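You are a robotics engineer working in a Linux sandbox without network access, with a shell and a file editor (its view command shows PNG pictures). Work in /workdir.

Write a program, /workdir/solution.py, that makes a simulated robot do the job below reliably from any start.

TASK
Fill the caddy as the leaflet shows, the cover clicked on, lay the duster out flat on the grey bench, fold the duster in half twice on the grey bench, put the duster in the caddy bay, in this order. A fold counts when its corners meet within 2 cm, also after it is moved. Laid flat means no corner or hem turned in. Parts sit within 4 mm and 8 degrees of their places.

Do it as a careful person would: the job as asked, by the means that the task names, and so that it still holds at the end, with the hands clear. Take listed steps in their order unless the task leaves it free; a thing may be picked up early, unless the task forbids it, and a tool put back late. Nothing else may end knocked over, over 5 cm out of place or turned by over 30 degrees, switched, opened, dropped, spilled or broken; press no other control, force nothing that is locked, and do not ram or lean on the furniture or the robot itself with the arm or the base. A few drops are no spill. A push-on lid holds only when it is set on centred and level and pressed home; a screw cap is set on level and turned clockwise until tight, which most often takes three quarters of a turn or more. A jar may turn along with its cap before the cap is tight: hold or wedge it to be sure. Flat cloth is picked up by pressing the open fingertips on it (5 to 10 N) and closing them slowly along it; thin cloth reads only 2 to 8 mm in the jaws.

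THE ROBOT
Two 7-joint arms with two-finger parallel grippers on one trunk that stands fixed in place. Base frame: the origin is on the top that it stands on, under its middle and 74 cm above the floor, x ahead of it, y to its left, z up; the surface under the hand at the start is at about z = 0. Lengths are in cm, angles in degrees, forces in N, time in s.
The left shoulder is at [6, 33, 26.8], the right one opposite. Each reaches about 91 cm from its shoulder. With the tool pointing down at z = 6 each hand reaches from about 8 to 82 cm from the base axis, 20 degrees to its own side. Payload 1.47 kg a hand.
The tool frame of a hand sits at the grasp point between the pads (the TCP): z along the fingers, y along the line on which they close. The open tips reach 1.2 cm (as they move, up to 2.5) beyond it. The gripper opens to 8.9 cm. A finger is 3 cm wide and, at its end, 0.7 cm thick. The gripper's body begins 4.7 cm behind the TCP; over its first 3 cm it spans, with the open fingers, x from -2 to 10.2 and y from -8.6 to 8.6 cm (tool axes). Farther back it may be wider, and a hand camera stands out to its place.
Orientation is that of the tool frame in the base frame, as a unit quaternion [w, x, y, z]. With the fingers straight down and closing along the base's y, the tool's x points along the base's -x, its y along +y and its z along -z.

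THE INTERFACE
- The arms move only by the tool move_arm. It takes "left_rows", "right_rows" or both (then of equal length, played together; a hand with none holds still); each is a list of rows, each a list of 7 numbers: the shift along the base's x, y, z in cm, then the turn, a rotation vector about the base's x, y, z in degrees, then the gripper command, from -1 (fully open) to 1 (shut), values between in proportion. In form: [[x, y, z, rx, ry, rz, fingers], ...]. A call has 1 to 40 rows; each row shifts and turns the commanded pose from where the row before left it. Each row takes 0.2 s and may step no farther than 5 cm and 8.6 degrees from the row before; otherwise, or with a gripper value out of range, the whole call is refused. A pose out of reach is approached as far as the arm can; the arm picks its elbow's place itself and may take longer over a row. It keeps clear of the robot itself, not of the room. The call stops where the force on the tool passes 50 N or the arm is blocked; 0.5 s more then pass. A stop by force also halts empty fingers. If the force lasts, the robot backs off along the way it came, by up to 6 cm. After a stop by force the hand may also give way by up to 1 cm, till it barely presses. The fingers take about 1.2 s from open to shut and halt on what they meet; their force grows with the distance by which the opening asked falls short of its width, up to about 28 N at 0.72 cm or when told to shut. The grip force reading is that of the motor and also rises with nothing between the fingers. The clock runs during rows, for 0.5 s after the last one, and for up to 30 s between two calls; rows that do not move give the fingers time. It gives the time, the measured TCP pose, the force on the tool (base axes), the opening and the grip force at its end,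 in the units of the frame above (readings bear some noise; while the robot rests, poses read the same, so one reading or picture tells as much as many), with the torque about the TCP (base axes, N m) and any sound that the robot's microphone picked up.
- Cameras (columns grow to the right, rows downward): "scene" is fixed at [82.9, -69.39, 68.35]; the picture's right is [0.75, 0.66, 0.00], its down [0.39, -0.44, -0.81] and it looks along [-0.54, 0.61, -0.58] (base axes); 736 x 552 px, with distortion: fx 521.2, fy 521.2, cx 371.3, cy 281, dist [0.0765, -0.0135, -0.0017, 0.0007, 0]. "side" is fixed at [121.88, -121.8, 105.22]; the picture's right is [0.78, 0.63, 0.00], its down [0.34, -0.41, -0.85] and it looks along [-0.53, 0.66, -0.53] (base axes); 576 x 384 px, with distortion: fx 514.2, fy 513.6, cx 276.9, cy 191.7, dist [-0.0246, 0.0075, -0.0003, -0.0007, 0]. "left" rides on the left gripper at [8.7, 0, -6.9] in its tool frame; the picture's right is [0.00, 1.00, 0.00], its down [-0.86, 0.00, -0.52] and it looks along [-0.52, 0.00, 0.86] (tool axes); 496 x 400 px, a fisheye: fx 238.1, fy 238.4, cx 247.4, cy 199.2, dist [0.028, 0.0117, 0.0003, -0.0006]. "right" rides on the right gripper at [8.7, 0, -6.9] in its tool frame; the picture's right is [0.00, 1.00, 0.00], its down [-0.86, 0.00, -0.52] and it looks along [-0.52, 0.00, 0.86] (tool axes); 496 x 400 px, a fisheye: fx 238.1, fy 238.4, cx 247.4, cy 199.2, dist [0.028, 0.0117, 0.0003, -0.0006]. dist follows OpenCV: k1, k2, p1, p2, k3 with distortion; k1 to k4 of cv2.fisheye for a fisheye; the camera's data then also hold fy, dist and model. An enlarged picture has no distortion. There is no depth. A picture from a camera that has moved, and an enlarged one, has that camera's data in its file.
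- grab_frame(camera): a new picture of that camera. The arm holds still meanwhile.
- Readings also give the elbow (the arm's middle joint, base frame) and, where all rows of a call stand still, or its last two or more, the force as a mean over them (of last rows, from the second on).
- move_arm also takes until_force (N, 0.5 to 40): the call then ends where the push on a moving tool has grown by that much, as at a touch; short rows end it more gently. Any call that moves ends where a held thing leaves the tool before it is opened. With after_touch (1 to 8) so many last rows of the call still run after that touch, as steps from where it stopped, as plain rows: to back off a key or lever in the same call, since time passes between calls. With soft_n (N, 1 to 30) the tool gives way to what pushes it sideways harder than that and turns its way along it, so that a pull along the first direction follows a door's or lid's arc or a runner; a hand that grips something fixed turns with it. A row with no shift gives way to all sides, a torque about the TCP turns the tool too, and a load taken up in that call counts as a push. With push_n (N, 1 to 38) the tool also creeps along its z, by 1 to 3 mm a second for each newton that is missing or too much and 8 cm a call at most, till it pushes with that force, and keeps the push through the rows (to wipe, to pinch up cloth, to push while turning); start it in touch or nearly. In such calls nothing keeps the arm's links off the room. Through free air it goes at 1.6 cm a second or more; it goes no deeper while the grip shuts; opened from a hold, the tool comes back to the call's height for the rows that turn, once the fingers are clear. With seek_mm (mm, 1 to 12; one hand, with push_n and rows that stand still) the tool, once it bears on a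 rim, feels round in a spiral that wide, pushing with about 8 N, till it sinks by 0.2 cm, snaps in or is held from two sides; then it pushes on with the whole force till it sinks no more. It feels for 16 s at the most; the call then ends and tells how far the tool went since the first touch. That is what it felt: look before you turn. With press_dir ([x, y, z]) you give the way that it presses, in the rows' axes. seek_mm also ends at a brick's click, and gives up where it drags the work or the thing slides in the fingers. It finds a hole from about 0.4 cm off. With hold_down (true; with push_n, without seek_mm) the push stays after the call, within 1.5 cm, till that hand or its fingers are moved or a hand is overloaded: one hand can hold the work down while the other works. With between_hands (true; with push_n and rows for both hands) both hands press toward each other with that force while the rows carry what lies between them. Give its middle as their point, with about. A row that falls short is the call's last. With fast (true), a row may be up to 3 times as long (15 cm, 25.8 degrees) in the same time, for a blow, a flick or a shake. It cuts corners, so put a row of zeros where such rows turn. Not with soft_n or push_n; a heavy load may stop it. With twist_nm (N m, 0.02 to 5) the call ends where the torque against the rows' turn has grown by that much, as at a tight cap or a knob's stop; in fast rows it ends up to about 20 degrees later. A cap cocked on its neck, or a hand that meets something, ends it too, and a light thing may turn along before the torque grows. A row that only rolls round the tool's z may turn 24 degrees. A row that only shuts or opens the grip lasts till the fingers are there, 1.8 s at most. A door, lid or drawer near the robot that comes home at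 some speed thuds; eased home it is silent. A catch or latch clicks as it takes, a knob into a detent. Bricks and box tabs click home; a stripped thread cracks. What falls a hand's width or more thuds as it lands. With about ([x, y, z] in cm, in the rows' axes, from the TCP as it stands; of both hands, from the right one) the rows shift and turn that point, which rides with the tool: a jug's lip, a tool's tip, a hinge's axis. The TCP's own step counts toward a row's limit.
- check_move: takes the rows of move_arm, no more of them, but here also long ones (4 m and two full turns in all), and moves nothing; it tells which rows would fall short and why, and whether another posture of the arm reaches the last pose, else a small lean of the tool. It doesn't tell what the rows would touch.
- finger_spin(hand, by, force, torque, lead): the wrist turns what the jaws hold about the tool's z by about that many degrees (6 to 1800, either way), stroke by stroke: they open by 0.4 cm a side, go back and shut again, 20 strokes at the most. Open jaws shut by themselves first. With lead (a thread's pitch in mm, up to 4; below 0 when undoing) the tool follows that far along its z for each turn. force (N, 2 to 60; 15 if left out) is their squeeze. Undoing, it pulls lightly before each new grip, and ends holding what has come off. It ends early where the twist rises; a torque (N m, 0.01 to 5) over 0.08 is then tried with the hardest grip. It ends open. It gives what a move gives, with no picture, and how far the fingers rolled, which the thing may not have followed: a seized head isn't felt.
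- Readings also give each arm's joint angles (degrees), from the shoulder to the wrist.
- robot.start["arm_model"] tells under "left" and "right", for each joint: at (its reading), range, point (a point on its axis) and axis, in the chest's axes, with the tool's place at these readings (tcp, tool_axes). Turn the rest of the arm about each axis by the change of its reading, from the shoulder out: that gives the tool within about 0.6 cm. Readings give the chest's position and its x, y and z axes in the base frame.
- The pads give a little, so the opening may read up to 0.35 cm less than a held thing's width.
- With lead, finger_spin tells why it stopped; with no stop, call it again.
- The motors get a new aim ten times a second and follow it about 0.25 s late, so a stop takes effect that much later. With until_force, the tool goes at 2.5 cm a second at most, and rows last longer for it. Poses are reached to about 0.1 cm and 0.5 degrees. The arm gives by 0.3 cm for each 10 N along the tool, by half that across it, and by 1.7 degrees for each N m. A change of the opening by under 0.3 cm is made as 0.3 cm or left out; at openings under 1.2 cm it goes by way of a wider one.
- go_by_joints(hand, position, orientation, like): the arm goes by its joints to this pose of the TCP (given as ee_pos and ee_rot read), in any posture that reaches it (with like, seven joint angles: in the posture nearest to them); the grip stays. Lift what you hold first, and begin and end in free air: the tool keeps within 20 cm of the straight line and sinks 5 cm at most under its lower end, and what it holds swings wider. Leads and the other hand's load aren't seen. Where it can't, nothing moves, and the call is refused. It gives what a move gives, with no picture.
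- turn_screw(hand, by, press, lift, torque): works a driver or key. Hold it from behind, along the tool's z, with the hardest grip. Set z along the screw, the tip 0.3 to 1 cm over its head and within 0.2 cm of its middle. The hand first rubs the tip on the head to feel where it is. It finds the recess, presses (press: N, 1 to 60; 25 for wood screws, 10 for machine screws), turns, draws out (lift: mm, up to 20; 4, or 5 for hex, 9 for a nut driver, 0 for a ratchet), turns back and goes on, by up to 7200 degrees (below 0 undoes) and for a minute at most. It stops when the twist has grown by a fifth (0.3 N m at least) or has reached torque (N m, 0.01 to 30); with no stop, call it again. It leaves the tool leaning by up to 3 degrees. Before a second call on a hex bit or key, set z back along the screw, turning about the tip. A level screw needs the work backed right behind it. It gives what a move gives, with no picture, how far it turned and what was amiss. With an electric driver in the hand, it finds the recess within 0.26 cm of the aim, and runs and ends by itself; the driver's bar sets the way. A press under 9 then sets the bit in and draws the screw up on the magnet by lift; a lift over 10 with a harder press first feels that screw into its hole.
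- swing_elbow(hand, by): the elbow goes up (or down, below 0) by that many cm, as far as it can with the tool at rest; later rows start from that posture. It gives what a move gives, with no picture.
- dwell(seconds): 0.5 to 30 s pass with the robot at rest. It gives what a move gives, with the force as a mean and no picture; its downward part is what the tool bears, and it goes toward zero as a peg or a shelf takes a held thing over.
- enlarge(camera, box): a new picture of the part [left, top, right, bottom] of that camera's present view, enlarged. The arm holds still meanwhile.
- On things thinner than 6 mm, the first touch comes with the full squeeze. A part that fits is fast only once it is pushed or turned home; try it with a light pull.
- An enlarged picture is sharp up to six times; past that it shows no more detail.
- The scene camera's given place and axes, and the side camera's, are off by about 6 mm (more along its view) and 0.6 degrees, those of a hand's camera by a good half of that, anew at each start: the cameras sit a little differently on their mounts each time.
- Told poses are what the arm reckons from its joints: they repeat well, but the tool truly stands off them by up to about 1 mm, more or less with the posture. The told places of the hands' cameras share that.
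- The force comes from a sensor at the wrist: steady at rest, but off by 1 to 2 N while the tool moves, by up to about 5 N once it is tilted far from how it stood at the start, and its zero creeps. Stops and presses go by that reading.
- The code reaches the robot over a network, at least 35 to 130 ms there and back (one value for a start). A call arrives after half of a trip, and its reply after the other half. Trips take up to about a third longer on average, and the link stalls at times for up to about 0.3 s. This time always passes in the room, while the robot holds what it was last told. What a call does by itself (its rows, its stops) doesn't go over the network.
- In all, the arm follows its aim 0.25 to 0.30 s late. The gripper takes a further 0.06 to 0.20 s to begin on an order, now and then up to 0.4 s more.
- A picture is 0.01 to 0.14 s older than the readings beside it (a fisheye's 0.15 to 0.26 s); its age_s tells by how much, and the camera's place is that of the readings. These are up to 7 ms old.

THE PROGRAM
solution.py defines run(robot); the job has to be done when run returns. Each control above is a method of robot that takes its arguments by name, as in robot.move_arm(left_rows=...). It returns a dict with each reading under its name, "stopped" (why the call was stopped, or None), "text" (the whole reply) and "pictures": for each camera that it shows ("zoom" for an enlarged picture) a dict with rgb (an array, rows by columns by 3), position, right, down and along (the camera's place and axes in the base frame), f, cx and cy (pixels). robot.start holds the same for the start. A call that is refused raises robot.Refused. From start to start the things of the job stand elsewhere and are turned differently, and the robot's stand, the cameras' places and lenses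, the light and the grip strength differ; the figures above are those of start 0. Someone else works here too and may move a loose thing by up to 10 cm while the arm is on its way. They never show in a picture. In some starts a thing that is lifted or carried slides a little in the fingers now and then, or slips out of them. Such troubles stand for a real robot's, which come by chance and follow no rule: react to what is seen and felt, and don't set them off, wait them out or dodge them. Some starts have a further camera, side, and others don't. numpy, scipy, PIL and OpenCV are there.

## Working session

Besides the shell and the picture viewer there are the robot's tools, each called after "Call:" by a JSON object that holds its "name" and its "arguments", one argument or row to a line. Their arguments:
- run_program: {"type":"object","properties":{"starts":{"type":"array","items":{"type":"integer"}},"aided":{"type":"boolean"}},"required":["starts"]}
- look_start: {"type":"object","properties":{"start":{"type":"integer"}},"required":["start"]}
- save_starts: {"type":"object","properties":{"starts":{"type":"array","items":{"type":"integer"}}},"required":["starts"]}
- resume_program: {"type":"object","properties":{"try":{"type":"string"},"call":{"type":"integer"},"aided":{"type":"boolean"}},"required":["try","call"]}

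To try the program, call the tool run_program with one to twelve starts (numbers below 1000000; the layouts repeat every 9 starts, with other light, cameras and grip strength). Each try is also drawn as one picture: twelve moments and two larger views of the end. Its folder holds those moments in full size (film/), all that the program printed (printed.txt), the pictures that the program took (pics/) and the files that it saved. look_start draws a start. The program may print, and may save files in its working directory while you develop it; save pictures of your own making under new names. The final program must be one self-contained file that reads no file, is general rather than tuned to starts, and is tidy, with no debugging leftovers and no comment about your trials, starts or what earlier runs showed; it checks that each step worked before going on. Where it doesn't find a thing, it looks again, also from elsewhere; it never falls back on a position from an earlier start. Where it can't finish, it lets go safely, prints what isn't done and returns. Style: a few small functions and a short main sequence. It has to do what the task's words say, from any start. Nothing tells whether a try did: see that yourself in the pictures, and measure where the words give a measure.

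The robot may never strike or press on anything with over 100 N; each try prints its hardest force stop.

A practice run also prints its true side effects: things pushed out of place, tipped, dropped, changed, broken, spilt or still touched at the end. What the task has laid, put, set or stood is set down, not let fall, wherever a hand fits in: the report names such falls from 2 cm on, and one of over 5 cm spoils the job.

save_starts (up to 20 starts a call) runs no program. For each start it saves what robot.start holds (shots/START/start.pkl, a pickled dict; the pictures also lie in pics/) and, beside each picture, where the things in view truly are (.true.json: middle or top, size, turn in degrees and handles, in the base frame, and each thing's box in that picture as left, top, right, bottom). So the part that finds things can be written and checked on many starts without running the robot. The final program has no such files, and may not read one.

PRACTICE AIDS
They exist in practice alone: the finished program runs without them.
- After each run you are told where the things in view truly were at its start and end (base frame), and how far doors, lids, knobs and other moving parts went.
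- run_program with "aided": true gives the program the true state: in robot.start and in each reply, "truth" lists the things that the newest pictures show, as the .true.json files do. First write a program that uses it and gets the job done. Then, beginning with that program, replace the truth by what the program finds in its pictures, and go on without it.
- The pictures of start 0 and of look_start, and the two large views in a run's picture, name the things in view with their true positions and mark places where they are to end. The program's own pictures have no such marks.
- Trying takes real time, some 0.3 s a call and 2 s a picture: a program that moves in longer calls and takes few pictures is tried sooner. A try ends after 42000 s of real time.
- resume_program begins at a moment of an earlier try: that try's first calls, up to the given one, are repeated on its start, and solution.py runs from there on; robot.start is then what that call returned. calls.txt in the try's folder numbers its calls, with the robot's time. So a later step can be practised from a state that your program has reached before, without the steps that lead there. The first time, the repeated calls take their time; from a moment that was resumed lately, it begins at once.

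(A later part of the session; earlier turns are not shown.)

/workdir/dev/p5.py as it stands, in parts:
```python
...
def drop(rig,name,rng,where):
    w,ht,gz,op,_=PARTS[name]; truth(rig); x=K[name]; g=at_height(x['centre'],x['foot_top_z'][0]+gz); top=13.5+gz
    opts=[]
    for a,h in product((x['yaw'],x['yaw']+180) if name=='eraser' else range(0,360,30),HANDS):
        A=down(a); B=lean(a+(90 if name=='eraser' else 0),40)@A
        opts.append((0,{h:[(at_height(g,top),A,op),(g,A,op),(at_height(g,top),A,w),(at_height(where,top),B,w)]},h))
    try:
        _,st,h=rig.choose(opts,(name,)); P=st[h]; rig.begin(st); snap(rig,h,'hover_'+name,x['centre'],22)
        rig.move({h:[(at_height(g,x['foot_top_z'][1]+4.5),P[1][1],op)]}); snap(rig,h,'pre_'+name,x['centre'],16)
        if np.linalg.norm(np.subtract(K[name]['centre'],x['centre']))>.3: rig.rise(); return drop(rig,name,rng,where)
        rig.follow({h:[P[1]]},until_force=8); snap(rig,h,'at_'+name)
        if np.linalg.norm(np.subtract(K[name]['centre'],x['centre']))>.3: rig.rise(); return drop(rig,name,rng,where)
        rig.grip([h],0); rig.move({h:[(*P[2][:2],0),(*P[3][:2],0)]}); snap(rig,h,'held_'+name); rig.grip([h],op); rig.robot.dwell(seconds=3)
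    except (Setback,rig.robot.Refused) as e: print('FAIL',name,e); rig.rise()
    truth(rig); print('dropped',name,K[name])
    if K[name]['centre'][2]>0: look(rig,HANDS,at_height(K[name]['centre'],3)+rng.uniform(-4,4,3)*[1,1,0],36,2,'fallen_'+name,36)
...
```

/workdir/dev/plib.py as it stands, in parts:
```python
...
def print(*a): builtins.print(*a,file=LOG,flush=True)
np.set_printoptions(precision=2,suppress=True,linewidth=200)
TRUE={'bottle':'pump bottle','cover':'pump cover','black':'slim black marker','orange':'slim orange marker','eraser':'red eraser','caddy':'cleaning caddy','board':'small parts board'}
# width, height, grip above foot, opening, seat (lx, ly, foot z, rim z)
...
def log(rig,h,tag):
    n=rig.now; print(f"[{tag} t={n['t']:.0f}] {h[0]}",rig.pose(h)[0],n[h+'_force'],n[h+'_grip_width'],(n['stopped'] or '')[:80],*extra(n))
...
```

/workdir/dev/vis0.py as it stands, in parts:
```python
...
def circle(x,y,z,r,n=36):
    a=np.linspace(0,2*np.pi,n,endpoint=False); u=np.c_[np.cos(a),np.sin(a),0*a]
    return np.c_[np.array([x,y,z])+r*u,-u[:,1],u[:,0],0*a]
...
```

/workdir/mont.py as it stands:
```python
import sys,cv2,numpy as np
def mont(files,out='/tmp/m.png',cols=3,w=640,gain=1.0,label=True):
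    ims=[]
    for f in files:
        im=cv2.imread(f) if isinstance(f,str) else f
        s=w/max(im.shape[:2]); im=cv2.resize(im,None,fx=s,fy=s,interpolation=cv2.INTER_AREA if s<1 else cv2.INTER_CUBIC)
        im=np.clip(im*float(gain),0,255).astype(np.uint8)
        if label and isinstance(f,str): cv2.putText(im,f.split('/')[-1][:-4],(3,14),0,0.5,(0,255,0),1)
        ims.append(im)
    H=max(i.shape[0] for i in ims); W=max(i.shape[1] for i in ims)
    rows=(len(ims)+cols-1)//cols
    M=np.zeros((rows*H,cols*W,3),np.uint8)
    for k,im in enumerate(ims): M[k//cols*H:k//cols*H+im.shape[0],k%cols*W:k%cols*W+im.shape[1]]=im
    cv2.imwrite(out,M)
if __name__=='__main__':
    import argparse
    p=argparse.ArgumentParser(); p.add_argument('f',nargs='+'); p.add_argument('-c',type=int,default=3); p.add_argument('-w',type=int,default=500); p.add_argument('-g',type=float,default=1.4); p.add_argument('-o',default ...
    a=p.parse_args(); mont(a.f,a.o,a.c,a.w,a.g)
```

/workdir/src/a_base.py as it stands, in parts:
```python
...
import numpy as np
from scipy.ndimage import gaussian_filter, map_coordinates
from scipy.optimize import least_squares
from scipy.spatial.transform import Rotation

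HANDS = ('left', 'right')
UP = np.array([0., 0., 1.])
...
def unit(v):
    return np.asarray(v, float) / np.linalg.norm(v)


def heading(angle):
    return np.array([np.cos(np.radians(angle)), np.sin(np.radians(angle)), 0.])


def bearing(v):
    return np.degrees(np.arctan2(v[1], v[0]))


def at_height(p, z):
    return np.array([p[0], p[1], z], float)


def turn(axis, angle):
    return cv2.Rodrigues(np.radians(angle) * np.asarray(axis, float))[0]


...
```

View /tmp/m.png

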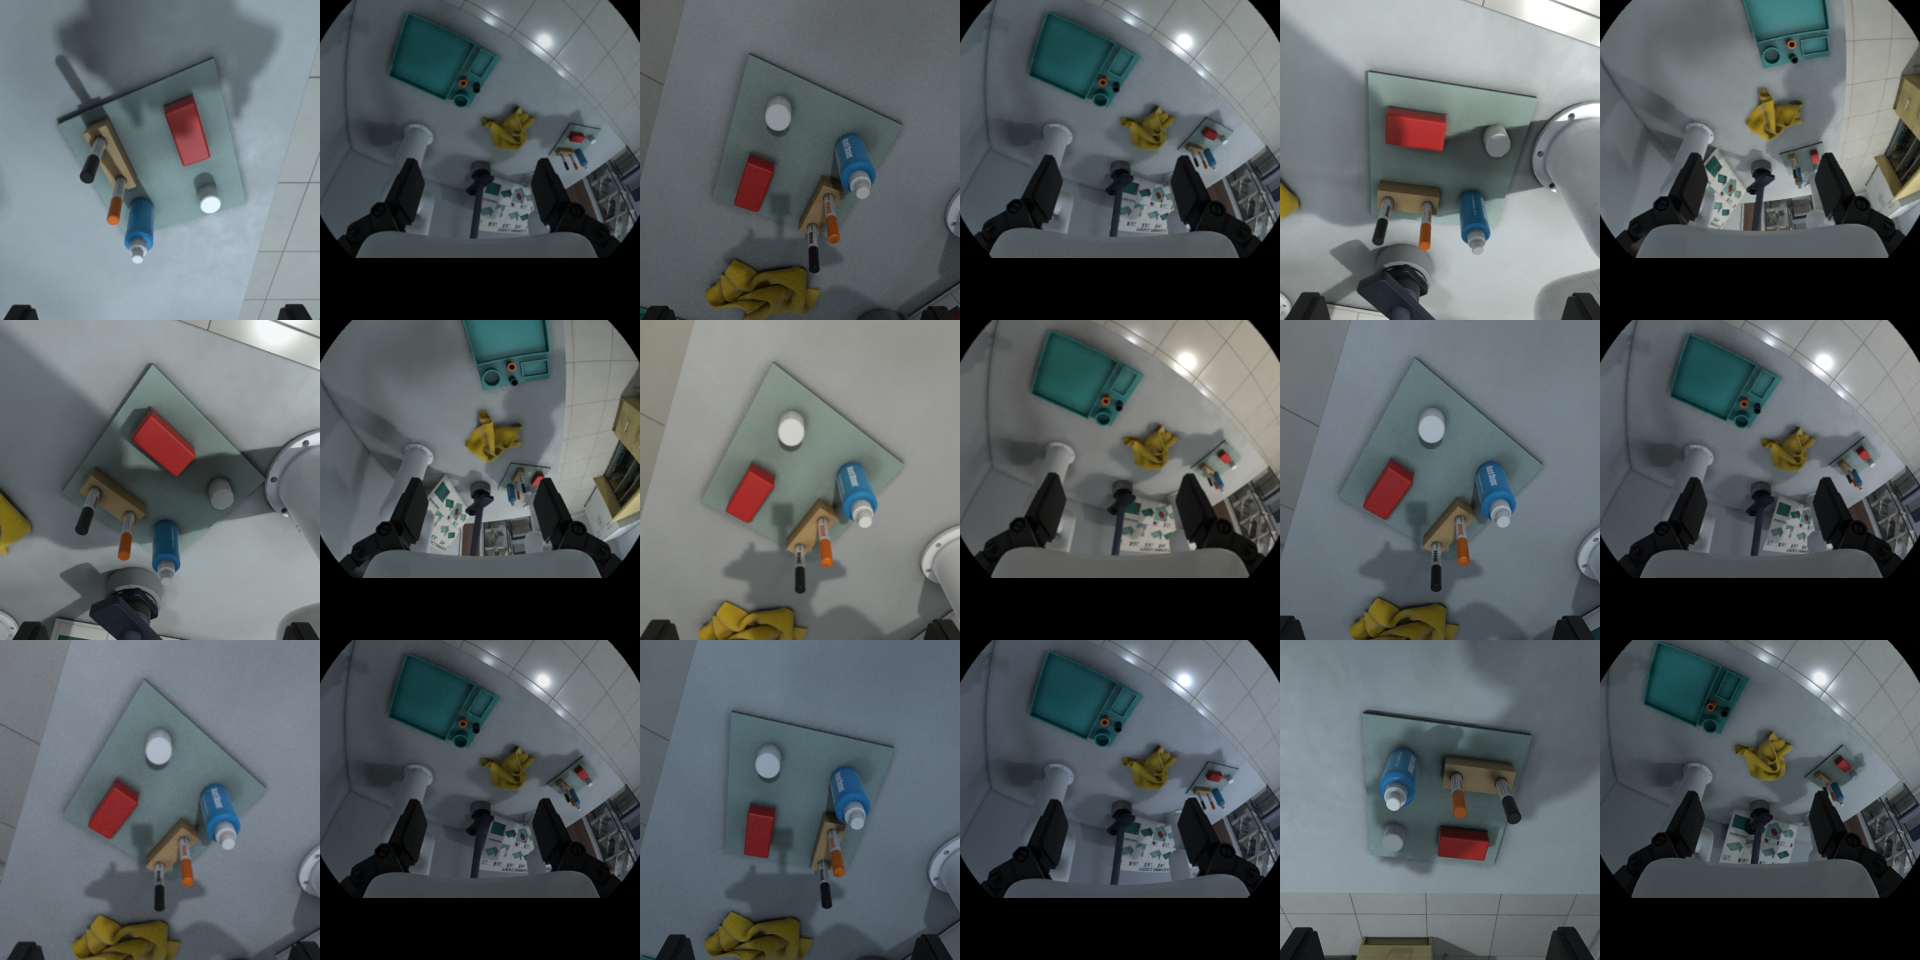

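```bash
cd /workdir && cat > src/c_sight.py <<'EOF'

# ---------------------------------------------------------------- pictures

class View:
    """A hand camera's picture. The fix is that camera's shift and turn on its mount."""

    def __init__(self, picture, hand, fix):
        self.picture, self.hand, self.fix = picture, hand, fix
        self.origin = np.array(picture['position'])
        self.axes = np.array([picture['right'], picture['down'], picture['along']])
        rgb = cv2.GaussianBlur(picture['rgb'].astype(np.float32), (0, 0), .8) + 4
        grey = rgb[(rgb.min(2) > .7 * rgb.max(2)) & (rgb.max(2) > 40)]
        if len(grey):
            rgb /= np.median(grey / grey.mean(1, keepdims=True), axis=0)
        self.rgb, self.maps = rgb, {}

    def local(self, points):
        return ((points - self.origin) @ self.axes.T - self.fix[:3]) @ turn(self.fix[3:], 1)

    def project(self, points):
        ray, picture = self.local(points), self.picture
        scale = 1 / np.maximum(ray[..., 2], 1e-3)
        if picture.get('model') == 'fisheye':
            aside = np.hypot(ray[..., 0], ray[..., 1]) + 1e-9
            angle = np.arctan2(aside, ray[..., 2])
            scale = angle * np.polyval([*picture['dist'][::-1], 1], angle ** 2) / aside
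        focus = picture['f'], picture.get('fy', picture['f'])
        return ray[..., :2] * scale[..., None] * focus + (picture['cx'], picture['cy'])

    def likeness(self, colour):
        """A picture that is higher by about 1 where it has this colour."""
        if colour not in self.maps:
            red, green, blue = np.moveaxis(self.rgb, 2, 0)
            if colour == 'white':
                self.maps[colour] = 4 * np.log(red) + 8 * np.log(red / green)
            elif colour == 'dark':
                self.maps[colour] = np.clip(1.2 * np.log(np.median(green) / self.rgb.max(2)) - .6, 0, 1)
            else:
                hue, spread, strength = COLOURS[colour]
                tint = (red - (green + blue) / 2 + .866j * (green - blue)) / self.rgb.max(2) / np.exp(1j * np.radians(hue))
                self.maps[colour] = (np.clip(tint.real / strength - .5, 0, 1)
                                     * np.clip(2.5 - 2 * np.abs(np.angle(tint, deg=True)) / spread, 0, 1))
        return self.maps[colour]

    def read(self, colour, pixels):
        """The likeness at these pixels, NaN outside the picture."""
        return map_coordinates(self.likeness(colour), [pixels[..., 1], pixels[..., 0]], order=1, cval=np.nan)
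EOF
cat > dev/vload.py <<'EOF'
import pickle,glob,sys,time
sys.path.insert(0,'/workdir')
from mont import mont
for f in sorted(glob.glob('/workdir/src/*.py')): exec(open(f).read())
np.set_printoptions(precision=2,suppress=True,linewidth=200)
def data():
    for f in sorted(glob.glob('/workdir/runs/036*/views.pkl')): yield f.split('/')[-2][-2:],pickle.load(open(f,'rb'))
EOF
cat > /tmp/s2.py <<'EOF'
exec(open('/workdir/dev/vload.py').read())
from collections import defaultdict
S=defaultdict(list)
for s,D in data():
    for v in D:
        T=v['truth']; V=View(v['pic'],v['hand'],np.zeros(6))
        pts={}
        if v['tag']=='board':
            b=T['board']; e,n=heading(b['yaw']),heading(b['yaw']+90); B=at_height(b['centre'],0)
            pts={'blue':np.array(T['bottle']['centre'])-2*UP,'red':np.array(T['eraser']['centre'])+1*UP,'orange':np.array(T['orange']['centre'])+4*UP,'black':np.array(T['black']['centre'])+4*UP,'white':np.array(T['cover']['centre'])+1.7*UP,'wood':B+4.3*e+4.4*n+3.5*UP,'board':B-1.5*e-8.5*n+.9*UP,'board2':B+8*e+.9*UP,'bench':B-13*n+5*e}
        if v['tag']=='caddy':
            c=T['caddy']; pts={'teal':at_height(c['centre'],.6)+4*heading(c['yaw'])}
        if v['tag']=='high': pts={'yellow':np.array([27.4,2.8,2.]) if s not in('20','21','26') else np.array([28,11.5,2.])}
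        for k,p in pts.items():
            u=V.project(p).round().astype(int)
            if 3<u[0]<490 and 3<u[1]<V.rgb.shape[0]-4:
                r,g,b=np.median(V.rgb[u[1]-2:u[1]+3,u[0]-2:u[0]+3].reshape(-1,3),0); t=(r-(g+b)/2+.866j*(g-b))/max(r,g,b)
                S[k].append((np.angle(t,deg=True)%360 if k in('teal','blue','board','board2') else np.angle(t,deg=True),abs(t),max(r,g,b)/np.median(V.rgb[...,1]),np.log(r/g)))
for k,x in S.items(): print(k,len(x),*[np.percentile(np.array(x)[:,i],[0,15,50,85,100]) for i in range(4)])
EOF
python3 /tmp/s2.py
```

```text
yellow 33 [41.95 43.38 44.76 46.14 47.73] [0.47 0.58 0.6  0.67 0.73] [0.64 0.72 0.85 1.07 1.5 ] [0.17 0.19 0.2  0.22 0.24]
teal 54 [177.47 178.2  178.7  179.51 179.82] [0.38 0.41 0.53 0.56 0.59] [0.77 0.82 1.02 1.06 1.11] [-0.9  -0.85 -0.78 -0.53 -0.48]
blue 18 [199.6  201.26 202.07 203.27 204.16] [0.02 0.53 0.58 0.62 0.66] [0.52 0.56 0.73 0.98 1.02] [-1.11 -0.93 -0.8  -0.68 -0.01]
red 18 [-0.27  0.01  0.56  0.77  1.01] [0.51 0.53 0.7  0.71 0.73] [0.66 1.03 1.17 1.24 1.47] [0.72 0.76 1.18 1.24 1.29]
orange 18 [17.24 19.84 20.69 21.15 21.86] [0.51 0.63 0.69 0.72 0.74] [0.65 0.66 0.83 1.13 1.15] [0.51 0.63 0.71 0.74 0.77]
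black 18 [-175.72 -159.33   19.31  136.61  179.44] [0.01 0.02 0.04 0.06 0.1 ] [0.15 0.18 0.21 0.24 0.41] [-0.05 -0.03 -0.01  0.02  0.05]
white 18 [-160.91 -140.96    6.23   34.8    62.91] [0.   0.01 0.02 0.03 0.04] [0.8  1.03 1.53 1.64 1.67] [-0.01 -0.01  0.02  0.02  0.03]
wood 18 [31.67 31.91 33.09 34.21 35.27] [0.3  0.31 0.34 0.37 0.39] [0.67 0.84 1.   1.13 1.15] [0.17 0.18 0.2  0.21 0.24]
board 18 [128.46 146.03 150.6  156.47 160.13] [0.06 0.07 0.07 0.07 0.08] [0.46 0.95 0.96 1.06 1.21] [-0.1  -0.09 -0.09 -0.08 -0.07]
board2 18 [138.19 147.6  153.61 169.29 172.77] [0.07 0.07 0.07 0.09 0.1 ] [0.5  0.6  0.79 0.88 0.92] [-0.12 -0.11 -0.09 -0.08 -0.08]
bench 18 [-152.33 -134.62  -22.28   30.28  174.09] [0.   0.   0.   0.01 0.01] [0.82 1.04 1.09 1.33 1.43] [-0.   -0.    0.    0.    0.01]
```

```bash
cd /workdir && python3 - <<'EOF'
s=open('src/a_base.py').read()
s=s.replace("from scipy.ndimage import gaussian_filter, map_coordinates\nfrom scipy.optimize import least_squares\n","from scipy.ndimage import gaussian_filter, map_coordinates\nfrom scipy.spatial import ConvexHull\n")
open('src/a_base.py','w').write(s)
s=open('src/c_sight.py').read()
s=s.replace('''# ---------------------------------------------------------------- pictures
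''','''# ---------------------------------------------------------------- pictures

# Hue, its spread and the least strength of each colour, after balancing on the grey bench.
COLOURS = {'red': (0, 11, .33), 'orange': (20, 8.5, .35), 'wood': (33, 7, .18), 'yellow': (46, 9, .3),
           'green': (148, 26, .04), 'teal': (179, 13, .23), 'blue': (203, 12, .27)}

''')
s=s.replace("4 * np.log(red) + 8 * np.log(red / green)","3.5 * np.log(self.rgb.min(2)) - np.clip(11 * np.log(green / red), 0, 1)")
s+='''

class Piece:
    """A convex solid of one colour, in the frame of the thing that it belongs to."""

    def __init__(self, colour, points):
        self.colour, self.points, self.hull = colour, np.array(points), ConvexHull(points)
        self.middle = self.points.mean(0)

    def outline(self, eye):
        """Evenly spaced points on the outline that the eye sees, and its outward normals."""
        front = self.hull.equations @ [*eye, 1] > 0
        facet, corner = np.nonzero(front[:, None] & ~front[self.hull.neighbors])
        start, end = (self.points[self.hull.simplices[facet, corner - k]] for k in (1, 2))
        normals = np.cross(end - start, start - eye)
        lengths = np.linalg.norm(normals, axis=1) / np.linalg.norm(start - eye, axis=1)
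        normals = unit(normals * np.sign((normals * (start - self.middle)).sum(1, keepdims=True)))
        marks = np.r_[0, np.cumsum(lengths)]
        count = int(12 * np.sqrt(marks[-1]))
        share, edge = np.modf(np.interp((np.arange(count) + .5) * marks[-1] / count, marks, np.arange(len(marks))))
        edge = edge.astype(int)
        return start[edge] + share[:, None] * (end - start)[edge], normals[edge]

    def met(self, eye, points):
        """How far along the ray to each point it enters this piece (1 at the point, inf if never)."""
        near, far = self.hull.equations @ [*eye, 1], np.c_[points, np.ones(len(points))] @ self.hull.equations.T
        share = near / (near - far + 1e-12)
        enter, leave = np.where(near > far, share, -np.inf).max(1), np.where(near > far, np.inf, share).min(1)
        return np.where(enter < leave, enter, np.inf)


def barrel(colour, *rings, x=0, y=0):
    return Piece(colour, [radius * heading(a) + (x, y, z) for radius, z in rings for a in range(0, 360, 15)])


def block(colour, length, width, low, high, x=0, y=0):
    return Piece(colour, list(product((x - length / 2, x + length / 2), (y - width / 2, y + width / 2), (low, high))))


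def edges(view, pieces, pose, span):
    """Looks across a thing's outline, span cm each way, for the edges in the picture.

    Gives the outline's points and normals, the edges' offsets from them, and how clear the edges are.
    """
    p, axes = pose
    eye, found = (view.origin - p) @ axes, []
    step = max(.025, .6 * np.linalg.norm(eye) / view.picture['f'], span / 25)
    count = int(np.ceil(span / step))
    offsets = step * np.arange(-count - 3, count + 4)
    for piece in pieces:
        points, normals = piece.outline(eye)
        seen = np.ones(len(points), bool)
        for other in pieces:
            if other is not piece:
                seen &= other.met(eye, points + .15 * normals) > (9 if other.colour == piece.colour else 1.004)
        points, normals = p + points[seen] @ axes.T, normals[seen] @ axes.T
        line = view.read(piece.colour, view.project(points[:, None] + offsets[:, None] * normals[:, None]))
        drop = sum(weight * (line[:, 3 - k:-3 - k] - line[:, 3 + k:][:, :2 * count + 1])
                   for k, weight in ((1, .25), (2, .45), (3, .3)))
        best = np.argmax(np.nan_to_num(drop) * (1 - .4 * (offsets[3:-3] / offsets[-4]) ** 2), 1)
        found.append(np.c_[points, normals, offsets[3:-3][best], np.clip(drop[np.arange(len(best)), best], 0, 1)])
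    found = np.concatenate(found)
    found = found[np.isfinite(found[:, 7])]
    return found[:, :3], found[:, 3:6], found[:, 6], found[:, 7]


def fit(views, pieces, pose, loose, spans, fixes=()):
    """Moves a pose, and the cameras' fixes if given, till the outlines lie on the pictures' edges.

    loose tells how freely it may shift along and turn about x, y and z. Gives the pose and a score up to 1.
    """
    p, axes = pose
    slack = np.r_[loose, [.3, .3, .3, .35, .35, .35] * len(fixes)]
    moved = np.r_[np.zeros(6), np.ravel(fixes)]
    for span in spans:
        rows, gaps, weights = [], [], []
        centre = p + axes @ pieces[0].middle
        for view in views:
            points, normals, offsets, clear = edges(view, pieces, (p, axes), span)
            levers = np.radians(np.cross(points - centre, normals))
            camera = -np.c_[normals @ view.axes.T, np.radians(np.cross(points - view.origin, normals)) @ view.axes.T]
            rows.append(np.hstack([normals, levers] + [camera * (fix is view.fix) for fix in fixes]))
            gaps.append(offsets)
            weights.append(clear ** 2)
        rows, gaps, weights = map(np.concatenate, (rows, gaps, weights))
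        change, noise = np.zeros(len(slack)), .05 + span / 4
        for _ in range(5):
            trust = weights / (noise ** 2 + (gaps - rows @ change) ** 2) / 5
            change = np.linalg.solve((rows.T * trust) @ rows + np.diag(slack ** -2.), (rows.T * trust) @ gaps - moved / slack ** 2)
        moved += change
        axes = turn(change[3:6], 1) @ axes
        p = centre + change[:3] - axes @ pieces[0].middle
        for k, fix in enumerate(fixes, 1):
            fix[:] = moved[6 * k:6 * k + 6]
    clear = np.concatenate([edges(view, pieces, (p, axes), spans[-1] / 2)[3] for view in views])
    return (p, axes), clear.sum() / max(len(clear), 20)


def spots(views, piece, around, radius, heights):
    """The places where two views agree on a patch of a piece's colour and size, each with its long direction."""
    size = np.median(np.ptp(piece.points, axis=0)) / 2
    step = np.clip(size / 2.5, .3, 1.5)
    across = np.arange(-radius, radius, step)
    grid = np.stack(np.meshgrid(around[0] + across, around[1] + across, heights, indexing='ij'), -1)
    cuts = np.array([view.read(piece.colour, view.project(grid)) for view in views])
    seen = np.isfinite(cuts)
    cuts = np.where(seen, cuts, np.median(cuts[seen]) if seen.any() else 0)
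    inner, outer = (gaussian_filter(cuts, (0, k * size / step, k * size / step, 0)) for k in (.5, 1.3))
    votes, shared = np.sort((inner - outer) * seen, 0)[-2], np.sort(cuts, 0)[-2]
    while votes.max() > .08:
        best = np.unravel_index(votes.argmax(), votes.shape)
        away = grid - grid[best]
        distance = np.linalg.norm(away, axis=3)
        patch = away[(distance < np.ptp(piece.points, axis=0).max() * .8) & (shared > shared[best] - .5)]
        yield grid[best], bearing(np.linalg.eigh(np.cov(patch[:, :2].T, bias=True))[1][:, 1])
        votes[distance < 2.5 * size] = 0
'''
open('src/c_sight.py','w').write(s)
s=open('src/a_base.py').read()
s=s.replace("return np.asarray(v, float) / np.linalg.norm(v)","return np.asarray(v, float) / np.linalg.norm(v, axis=-1, keepdims=True)")
open('src/a_base.py','w').write(s)
EOF
cat > src/d_things.py <<'EOF'

# ---------------------------------------------------------------- things

def marker(colour):
    return [barrel(colour, (.7, 7), (.7, 11.05), (.55, 11.2)), barrel('white', (.65, 0), (.65, 7))]


# Each thing stands on its frame's origin, and is looked for by its first piece.
SHAPES = {
    'caddy': [block('teal', 28, 20, 0, .6), block('teal', 19.4, 19.4, 0, 2.6, x=4),
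              barrel('teal', (2.43, .6), (2.43, 3.85), x=-10, y=6.9),
              barrel('orange', (1.13, .6), (1.13, 4), x=-8, y=1.2), barrel('dark', (1.13, .6), (1.13, 4), x=-12.35, y=1.2)],
    'board': [block('wood', 8.6, 2.8, .9, 3.7, x=4.25, y=5), block('green', 20, 20, 0, .9)],
    'bottle': [barrel('blue', (1.9, 0), (1.9, 8), (1.3, 8.5)), barrel('white', (1.1, 8.5), (1.1, 10), (.7, 11.4))],
    'cover': [barrel('white', (1.4, 3.3), (1.4, 3.4))],
    'black marker': marker('dark'),
    'orange marker': marker('orange'),
    'eraser': [block('red', 7, 3.6, .7, 3.2), block('dark', 6.9, 3.5, 0, .7)],
}
EOF
cat > /tmp/s3.py <<'EOF'
exec(open('/workdir/dev/vload.py').read())
def tpose(t): return at_height(t['centre'],t['foot_top_z'][0]),turn(UP,t['yaw'])
def draw(v,pieces,pose,span=.2,s=2):
    im=cv2.resize(np.clip(v.rgb[...,::-1]*1.3,0,255).astype(np.uint8),None,fx=s,fy=s,interpolation=cv2.INTER_CUBIC)
    P,N,o,c=edges(v,pieces,pose,span)
    for (x,y),k in zip(v.project(P),c): cv2.circle(im,(int(((x+.5)*s-.5)*16),int(((y+.5)*s-.5)*16)),24,(0,255*k,255*(1-k)),-1,cv2.LINE_AA,4)
    return im
NAME={'caddy':'caddy','board':'board','bottle':'bottle','cover':'cover','black marker':'black','orange marker':'orange','eraser':'eraser'}
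def calibrate(D,pose=None):
    fix={h:np.zeros(6) for h in HANDS}
    V=[View(v['pic'],v['hand'],fix[v['hand']]) for v in D if v['tag']=='caddy']
    T=[v for v in D if v['tag']=='caddy'][0]['truth']
    pose,sc=fit(V,SHAPES['caddy'],pose or tpose(T['caddy']),[3,3,.01,.01,.01,10],[1.5,1,.6,.3,.2,.15],list(fix.values()))
    return fix,pose,sc,V,T
if __name__=='__main__':
  for s,D in data():
    t0=time.time(); fix,pose,sc,V,T=calibrate(D); t1=time.time()
    print(s,'caddy',pose[0]-tpose(T['caddy'])[0],'%.2f'%(bearing(pose[1][:,0])-T['caddy']['yaw']),'%.2f %.1fs'%(sc,t1-t0),*fix.values())
    B=[View(v['pic'],v['hand'],fix[v['hand']]) for v in D if v['tag']=='board']; out=[]
    for n,k in NAME.items():
        if n=='caddy': continue
        po,sc=fit(B,SHAPES[n],tpose(T[k]),[2,2,2,.01,.01,10],[1,.5,.25,.15]); out.append(f"{k[:3]} {po[0]-tpose(T[k])[0]} {sc:.2f}")
    print('    ',*out)
    if s=='26': mont([draw(V[0],SHAPES['caddy'],pose),draw(V[4],SHAPES['caddy'],pose)]+[np.max([draw(b,SHAPES[n],tpose(T[k])) for n,k in NAME.items() if n!='caddy'],0) for b in B],cols=2,w=900)
EOF
python3 /tmp/s3.py
```

```text
18 caddy [0.01 0.18 0.  ] 0.28 0.66 0.5s [ 0.11 -0.24  0.47  0.12 -0.03  0.2 ] [-0.06 -0.06  0.39 -0.01  0.17 -0.21]
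     boa [ 0.01 -0.17 -0.28] 0.57 bot [0.04 0.03 0.08] 0.69 cov [-0.07 -0.02  0.05] 0.97 bla [ 0.18 -0.12 -0.25] 0.53 ora [ 0.14 -0.05  0.14] 0.66 era [-0.05 -0.1  -0.16] 0.57
19 caddy [-0.08  0.17  0.  ] 0.41 0.66 0.5s [ 0.16  0.06  0.44  0.14 -0.14  0.34] [ 0.15 -0.09  0.64  0.33  0.34 -0.31]
     boa [ 0.04  0.16 -0.24] 0.50 bot [0.02 0.01 0.05] 0.62 cov [-0.04  0.18 -0.15] 0.97 bla [ 0.13 -0.29  0.06] 0.56 ora [ 0.12 -0.22  0.32] 0.64 era [-0.22 -0.04 -0.11] 0.52
20 caddy [-0.07  0.23  0.  ] 0.54 0.62 0.5s [-0.22  0.04  0.34 -0.07 -0.05  0.1 ] [ 0.11 -0.29  0.27  0.09  0.42  0.02]
     boa [-0.06  0.05 -0.28] 0.64 bot [0.13 0.12 0.27] 0.70 cov [ 0.05  0.14 -0.  ] 0.94 bla [-0.02 -0.11  0.46] 0.52 ora [0.08 0.06 0.48] 0.59 era [-0.14  0.07 -0.13] 0.59
21 caddy [0.02 0.22 0.  ] 0.10 0.65 0.5s [-0.18 -0.19  0.27  0.03  0.    0.1 ] [ 0.05 -0.38  0.16 -0.15  0.19  0.01]
     boa [-0.03  0.1  -0.21] 0.48 bot [0.06 0.02 0.16] 0.68 cov [0.06 0.18 0.04] 0.95 bla [ 0.   -0.14  0.61] 0.57 ora [-0.04 -0.03  0.38] 0.66 era [-0.14  0.09  0.12] 0.62
22 caddy [-0.    0.25 -0.  ] 0.24 0.65 0.5s [-0.2   0.13  0.75 -0.14 -0.41  0.02] [ 0.11 -0.1   0.76  0.13  0.33 -0.13]
     boa [-0.02 -0.03 -0.13] 0.52 bot [ 0.05 -0.04  0.05] 0.62 cov [-0.03 -0.05  0.09] 0.97 bla [ 0.08 -0.26 -0.06] 0.53 ora [ 0.11 -0.21  0.19] 0.68 era [-0.08 -0.2  -0.  ] 0.52
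23 caddy [-0.03  0.15  0.  ] 0.42 0.67 0.5s [ 0.01 -0.22  0.4   0.25 -0.12  0.08] [ 0.31  0.06  0.89  0.12  0.34 -0.07]
     boa [-0.02 -0.04 -0.29] 0.65 bot [ 0.09 -0.11 -0.16] 0.64 cov [ 0.07 -0.06 -0.21] 0.98 bla [-0.02 -0.25 -0.11] 0.59 ora [ 0.05 -0.25  0.05] 0.72 era [-0.09 -0.09 -0.15] 0.53
24 caddy [-0.07  0.25  0.  ] 0.34 0.67 0.5s [ 0.1  -0.21  0.49  0.08  0.05  0.11] [-0.01 -0.02  0.73  0.16  0.06 -0.13]
     boa [ 0.04 -0.07 -0.36] 0.62 bot [ 0.14 -0.16 -0.04] 0.57 cov [ 0.07  0.01 -0.26] 0.95 bla [ 0.1  -0.32 -0.17] 0.50 ora [ 0.15 -0.22  0.06] 0.64 era [-0.05 -0.05 -0.2 ] 0.48
25 caddy [-0.05  0.22  0.  ] 0.15 0.66 0.5s [-0.08 -0.09  0.94  0.06 -0.19  0.3 ] [ 0.03 -0.1  -0.22  0.04  0.34 -0.2 ]
     boa [-0.12  0.08 -0.35] 0.52 bot [ 0.06  0.12 -0.  ] 0.72 cov [-0.12  0.2  -0.08] 0.98 bla [ 0.1  -0.1  -0.16] 0.60 ora [ 0.07 -0.05  0.35] 0.67 era [-0.07  0.05 -0.15] 0.59
26 caddy [-0.09  0.14  0.  ] 0.27 0.67 0.5s [ 0.19  0.21  0.17 -0.01  0.17  0.03] [ 0.2  -0.12  0.48 -0.24  0.34  0.05]
     boa [ 0.02 -0.01 -0.11] 0.58 bot [0.09 0.12 0.19] 0.75 cov [-0.1   0.13  0.15] 0.96 bla [ 0.09 -0.08  0.64] 0.63 ora [-0.02 -0.08  0.38] 0.67 era [-0.06 -0.03  0.03] 0.61
```

View /tmp/m.png

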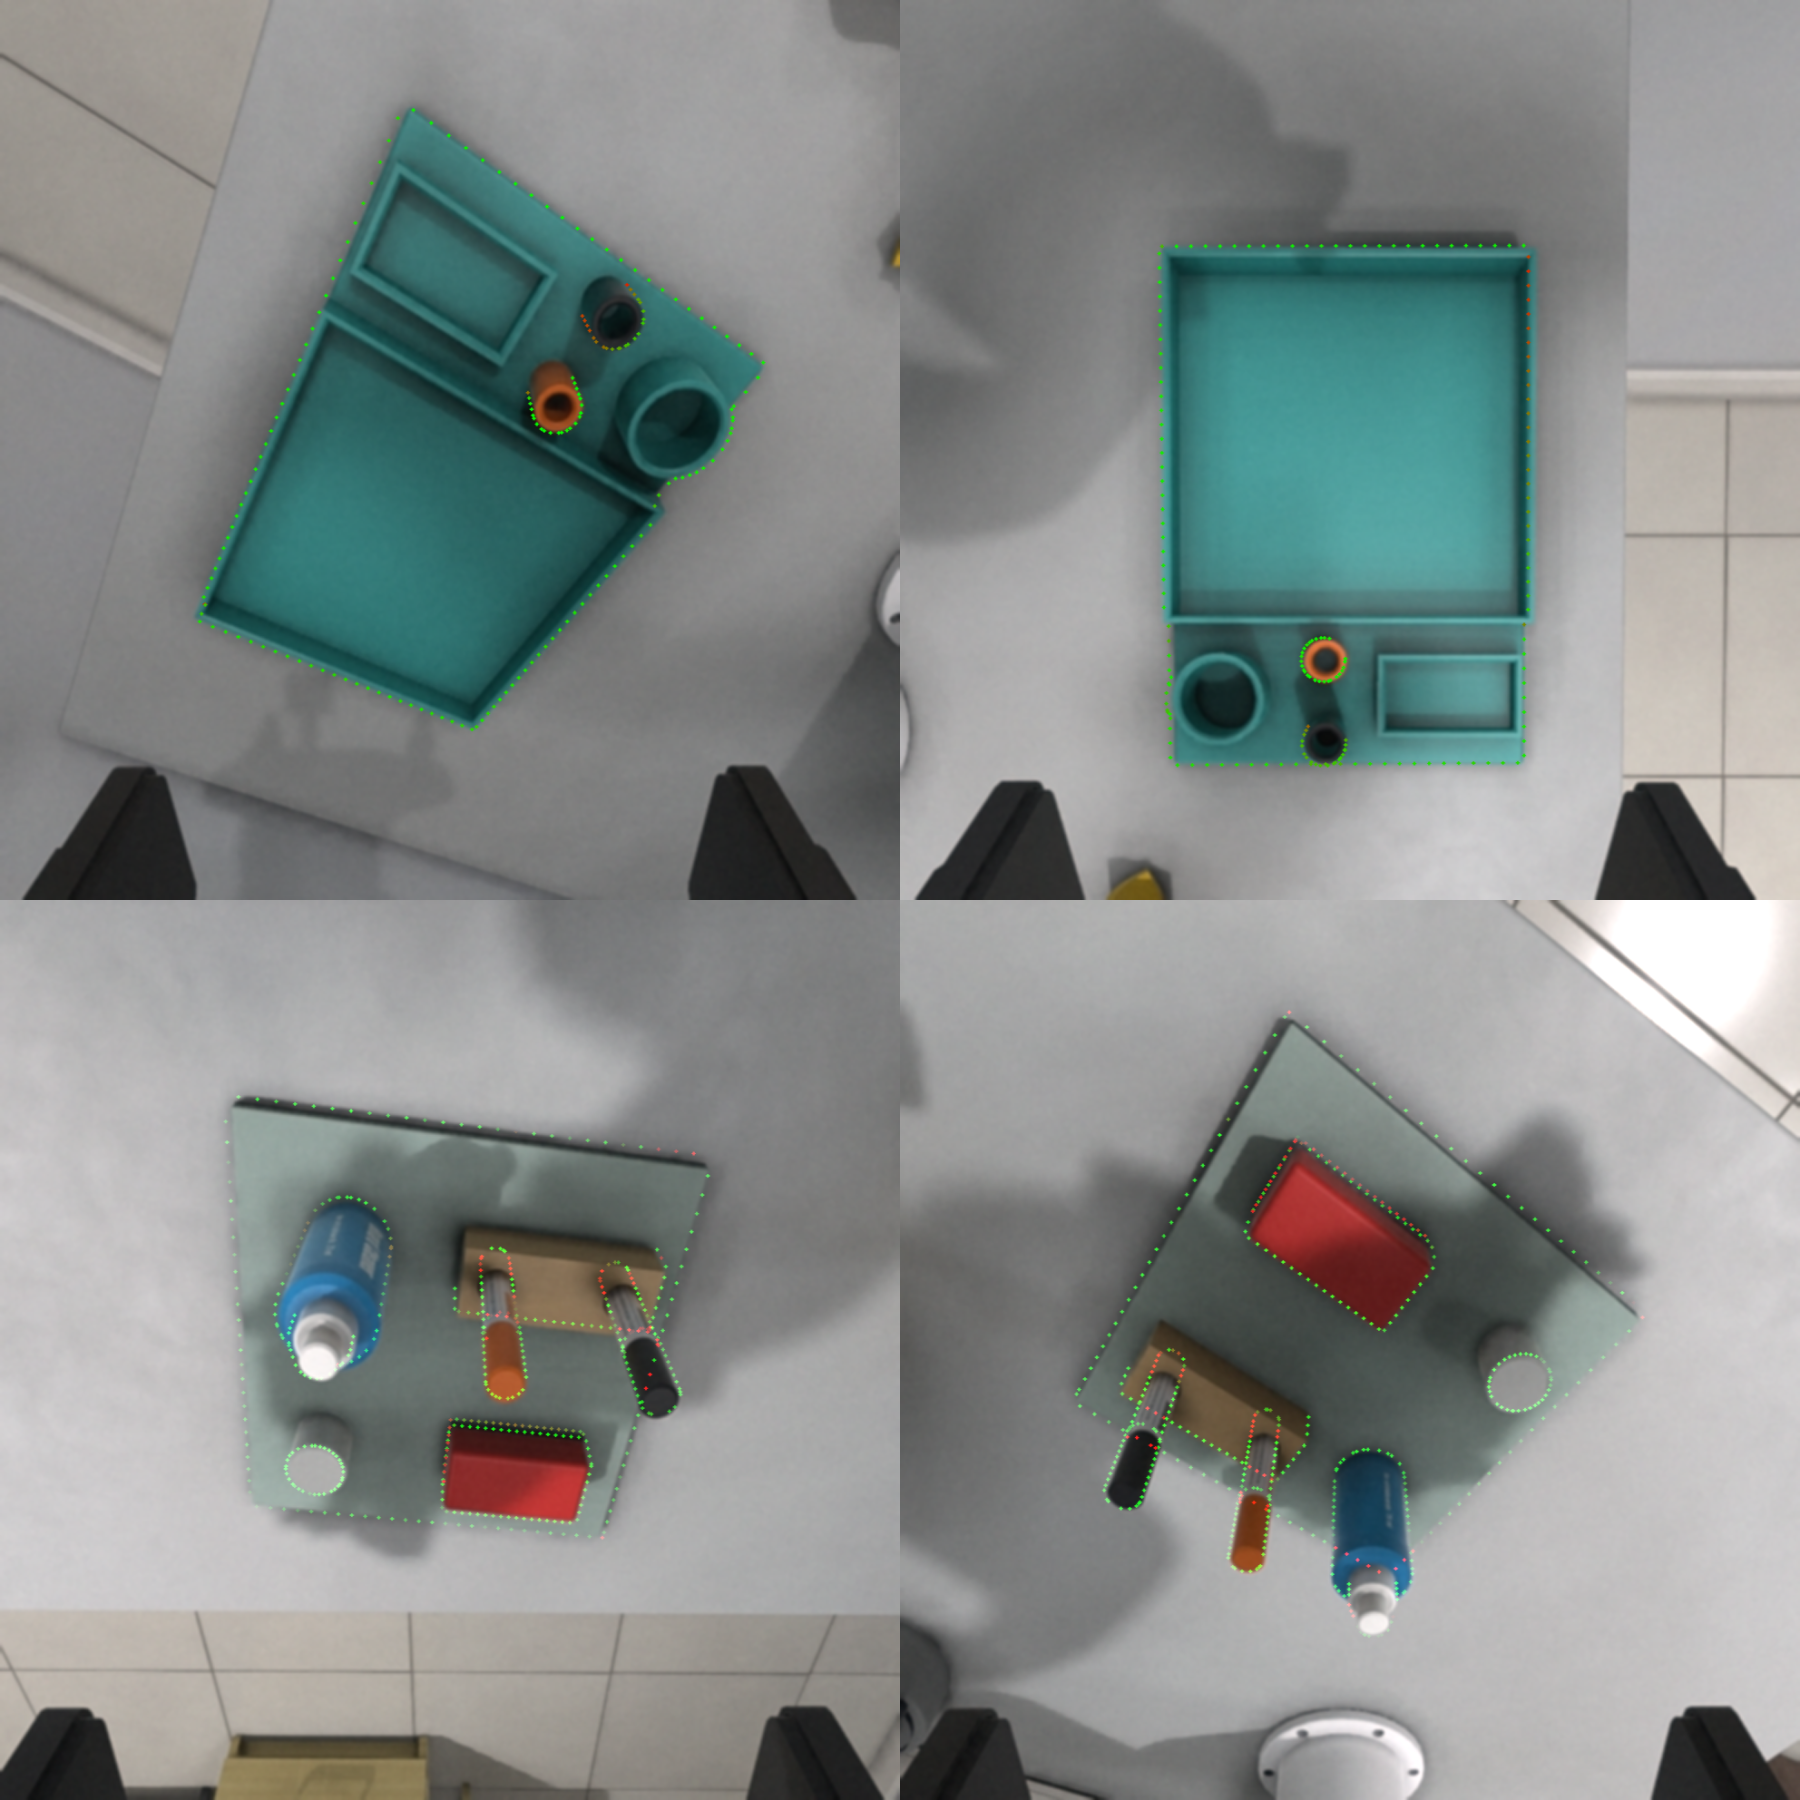

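```bash
cd /workdir && cat > /tmp/s4.py <<'EOF'
__name__='x'
exec(open('/tmp/s3.py').read())
from scipy.optimize import least_squares
ALL=list(data())
def shapes(d):
    g=lambda k:d[k]
    def bx(c,x0,x1,y0,y1,z0,z1): return block(c,x1-x0,y1-y0,z0,z1,x=(x0+x1)/2,y=(y0+y1)/2)
    mk=lambda c:[barrel(c,(g('mr'),g('mz')),(g('mr'),g('mt')-.15),(g('mr')-.15,g('mt'))),barrel('white',(.65,0),(.65,g('mz')))]
    return {'caddy':[bx('teal',g('px0'),g('px1'),g('py0'),g('py1'),0,.6),bx('teal',g('bx0'),g('bx1'),g('by0'),g('by1'),0,g('bz')),
      barrel('teal',(g('cr'),.6),(g('cr'),g('cz')),x=g('cx'),y=g('cy')),barrel('orange',(g('or'),.6),(g('or'),g('oz')),x=g('ox'),y=g('oy')),barrel('dark',(g('kr'),.6),(g('kr'),g('oz')),x=g('kx'),y=g('ky'))],
     'board':[bx('wood',g('hx0'),g('hx1'),g('hy0'),g('hy1'),.9,g('hz')),block('green',g('gw'),g('gw'),g('gz'),.9)],
     'bottle':[barrel('blue',(g('br'),0),(g('br'),g('b1')),(1.3,g('b2'))),barrel('white',(g('wr'),g('b2')),(g('wr'),g('w1')),(g('wr2'),11.4))],
     'cover':[barrel('white',(g('vr'),g('vz')-.05),(g('vr'),g('vz')))],
     'black marker':mk('dark'),'orange marker':mk('orange'),
     'eraser':[block('red',g('el'),g('ew'),g('e0'),g('e1')),block('dark',6.9,3.5,0,g('e0'))]}
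d=dict(px0=-14,px1=14,py0=-10,py1=10,bx0=-5.7,bx1=13.7,by0=-9.7,by1=9.7,bz=2.6,cr=2.43,cz=3.85,cx=-10,cy=6.9,ox=-8,oy=1.2,oz=4,kr=1.13,kx=-12.35,ky=1.2,
 hx0=0,hx1=8.5,hy0=3.6,hy1=6.4,hz=3.7,gw=20,gz=0,br=1.9,b1=8,b2=8.5,wr=1.1,w1=10,wr2=.7,vr=1.4,vz=3.4,mr=.7,mz=7,mt=11.2,el=7,ew=3.6,e0=.7,e1=3.2); d['or']=1.13
keys=list(d); d0=dict(d)
FIX={s:{h:np.zeros(6) for h in HANDS} for s,_ in ALL}
OBS=[]
for s,D in ALL:
    for v in D:
        tag=v['tag']; names=['caddy'] if tag=='caddy' else [n for n in NAME if n!='caddy'] if tag=='board' else [n for n,k in NAME.items() if tag in('hover_'+k,'pre_'+k)]
        if names:
            V=View(v['pic'],v['hand'],FIX[s][v['hand']])
            for n in names: OBS.append((s,V,n,tpose(v['truth'][NAME[n]])))
def support(piece,pose,P,N):  # signed distance of the piece's support plane
    return ((pose[0]+piece.points@pose[1].T)@N.T).max(0)-(P*N).sum(1)
for span in (.5,.3,.2,.2):
    S=shapes(d); SS=[shapes({**d,k:d[k]+.02}) for k in keys]; rows=[];gaps=[];ws=[]
    cams=[(s,h) for s,_ in ALL for h in HANDS]
    for s,V,n,pose in OBS:
        P,N,o,c=edges(V,S[n],pose,span)
        if not len(P): continue
        sup=np.array([support(pc,pose,P,N) for pc in S[n]]); own=np.abs(sup).argmin(0); idx=np.arange(len(P))
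        J=np.zeros((len(P),len(keys)+6*len(cams)))
        for j,Sj in enumerate(SS):
            if any(not np.allclose(a.points,b.points) for a,b in zip(Sj[n],S[n])):
                J[:,j]=(np.array([support(pc,pose,P,N) for pc in Sj[n]])[own,idx]-sup[own,idx])/.02
        k=len(keys)+6*cams.index((s,V.hand)); J[:,k:k+6]=-np.c_[N@V.axes.T,np.radians(np.cross(P-V.origin,N))@V.axes.T]
        rows.append(J);gaps.append(o);ws.append(c**2)
    J,o,w=map(np.concatenate,(rows,gaps,ws)); slack=np.r_[[.5]*len(keys),[.3,.3,.3,.35,.35,.35]*len(cams)]; moved=np.r_[[d[k]-d0[k] for k in keys],np.ravel([FIX[s][h] for s,h in cams])]
    ch=np.zeros(len(slack))
    for _ in range(6):
        t=w/((.05+span/4)**2+(o-J@ch)**2)/5; ch=np.linalg.solve((J.T*t)@J+np.diag(slack**-2),(J.T*t)@o-moved/slack**2)
    for j,k in enumerate(keys): d[k]+=ch[j]
    for i,(s,h) in enumerate(cams): FIX[s][h]+=ch[len(keys)+6*i:][:6]
    print(span,np.median(np.abs((o-J@ch)[w>.4])))
print({k:round(float(v),2) for k,v in d.items()})
F=np.array([FIX[s][h] for s,h in cams]); print(F.mean(0),F.std(0))
pickle.dump(FIX,open('/tmp/fix.pkl','wb'))
EOF
python3 /tmp/s4.py
```

```text
0.5 0.05012535732429502
0.3 0.042425631061009245
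0.2 0.050324208805690565
0.2 0.05289965503616486
{'px0': -13.98, 'px1': 14.07, 'py0': -10.04, 'py1': 9.98, 'bx0': -6.0, 'bx1': 14.09, 'by0': -10.06, 'by1': 10.06, 'bz': 2.55, 'cr': 2.41, 'cz': 3.93, 'cx': -10.01, 'cy': 6.83, 'ox': -8.0, 'oy': 1.21, 'oz': 4.08, 'kr': 0.87, 'kx': -12.27, 'ky': 1.22, 'hx0': 0.1, 'hx1': 8.5, 'hy0': 3.53, 'hy1': 6.45, 'hz': 3.76, 'gw': 19.93, 'gz': 0.2, 'br': 1.86, 'b1': 8.36, 'b2': 8.5, 'wr': 1.11, 'w1': 9.82, 'wr2': 0.67, 'vr': 1.46, 'vz': 3.33, 'mr': 0.65, 'mz': 7.44, 'mt': 11.32, 'el': 6.89, 'ew': 3.54, 'e0': 0.73, 'e1': 3.14, 'or': 1.09}
[ 0.   -0.07 -0.03 -0.06  0.14 -0.05] [0.21 0.17 0.28 0.14 0.19 0.14]
```

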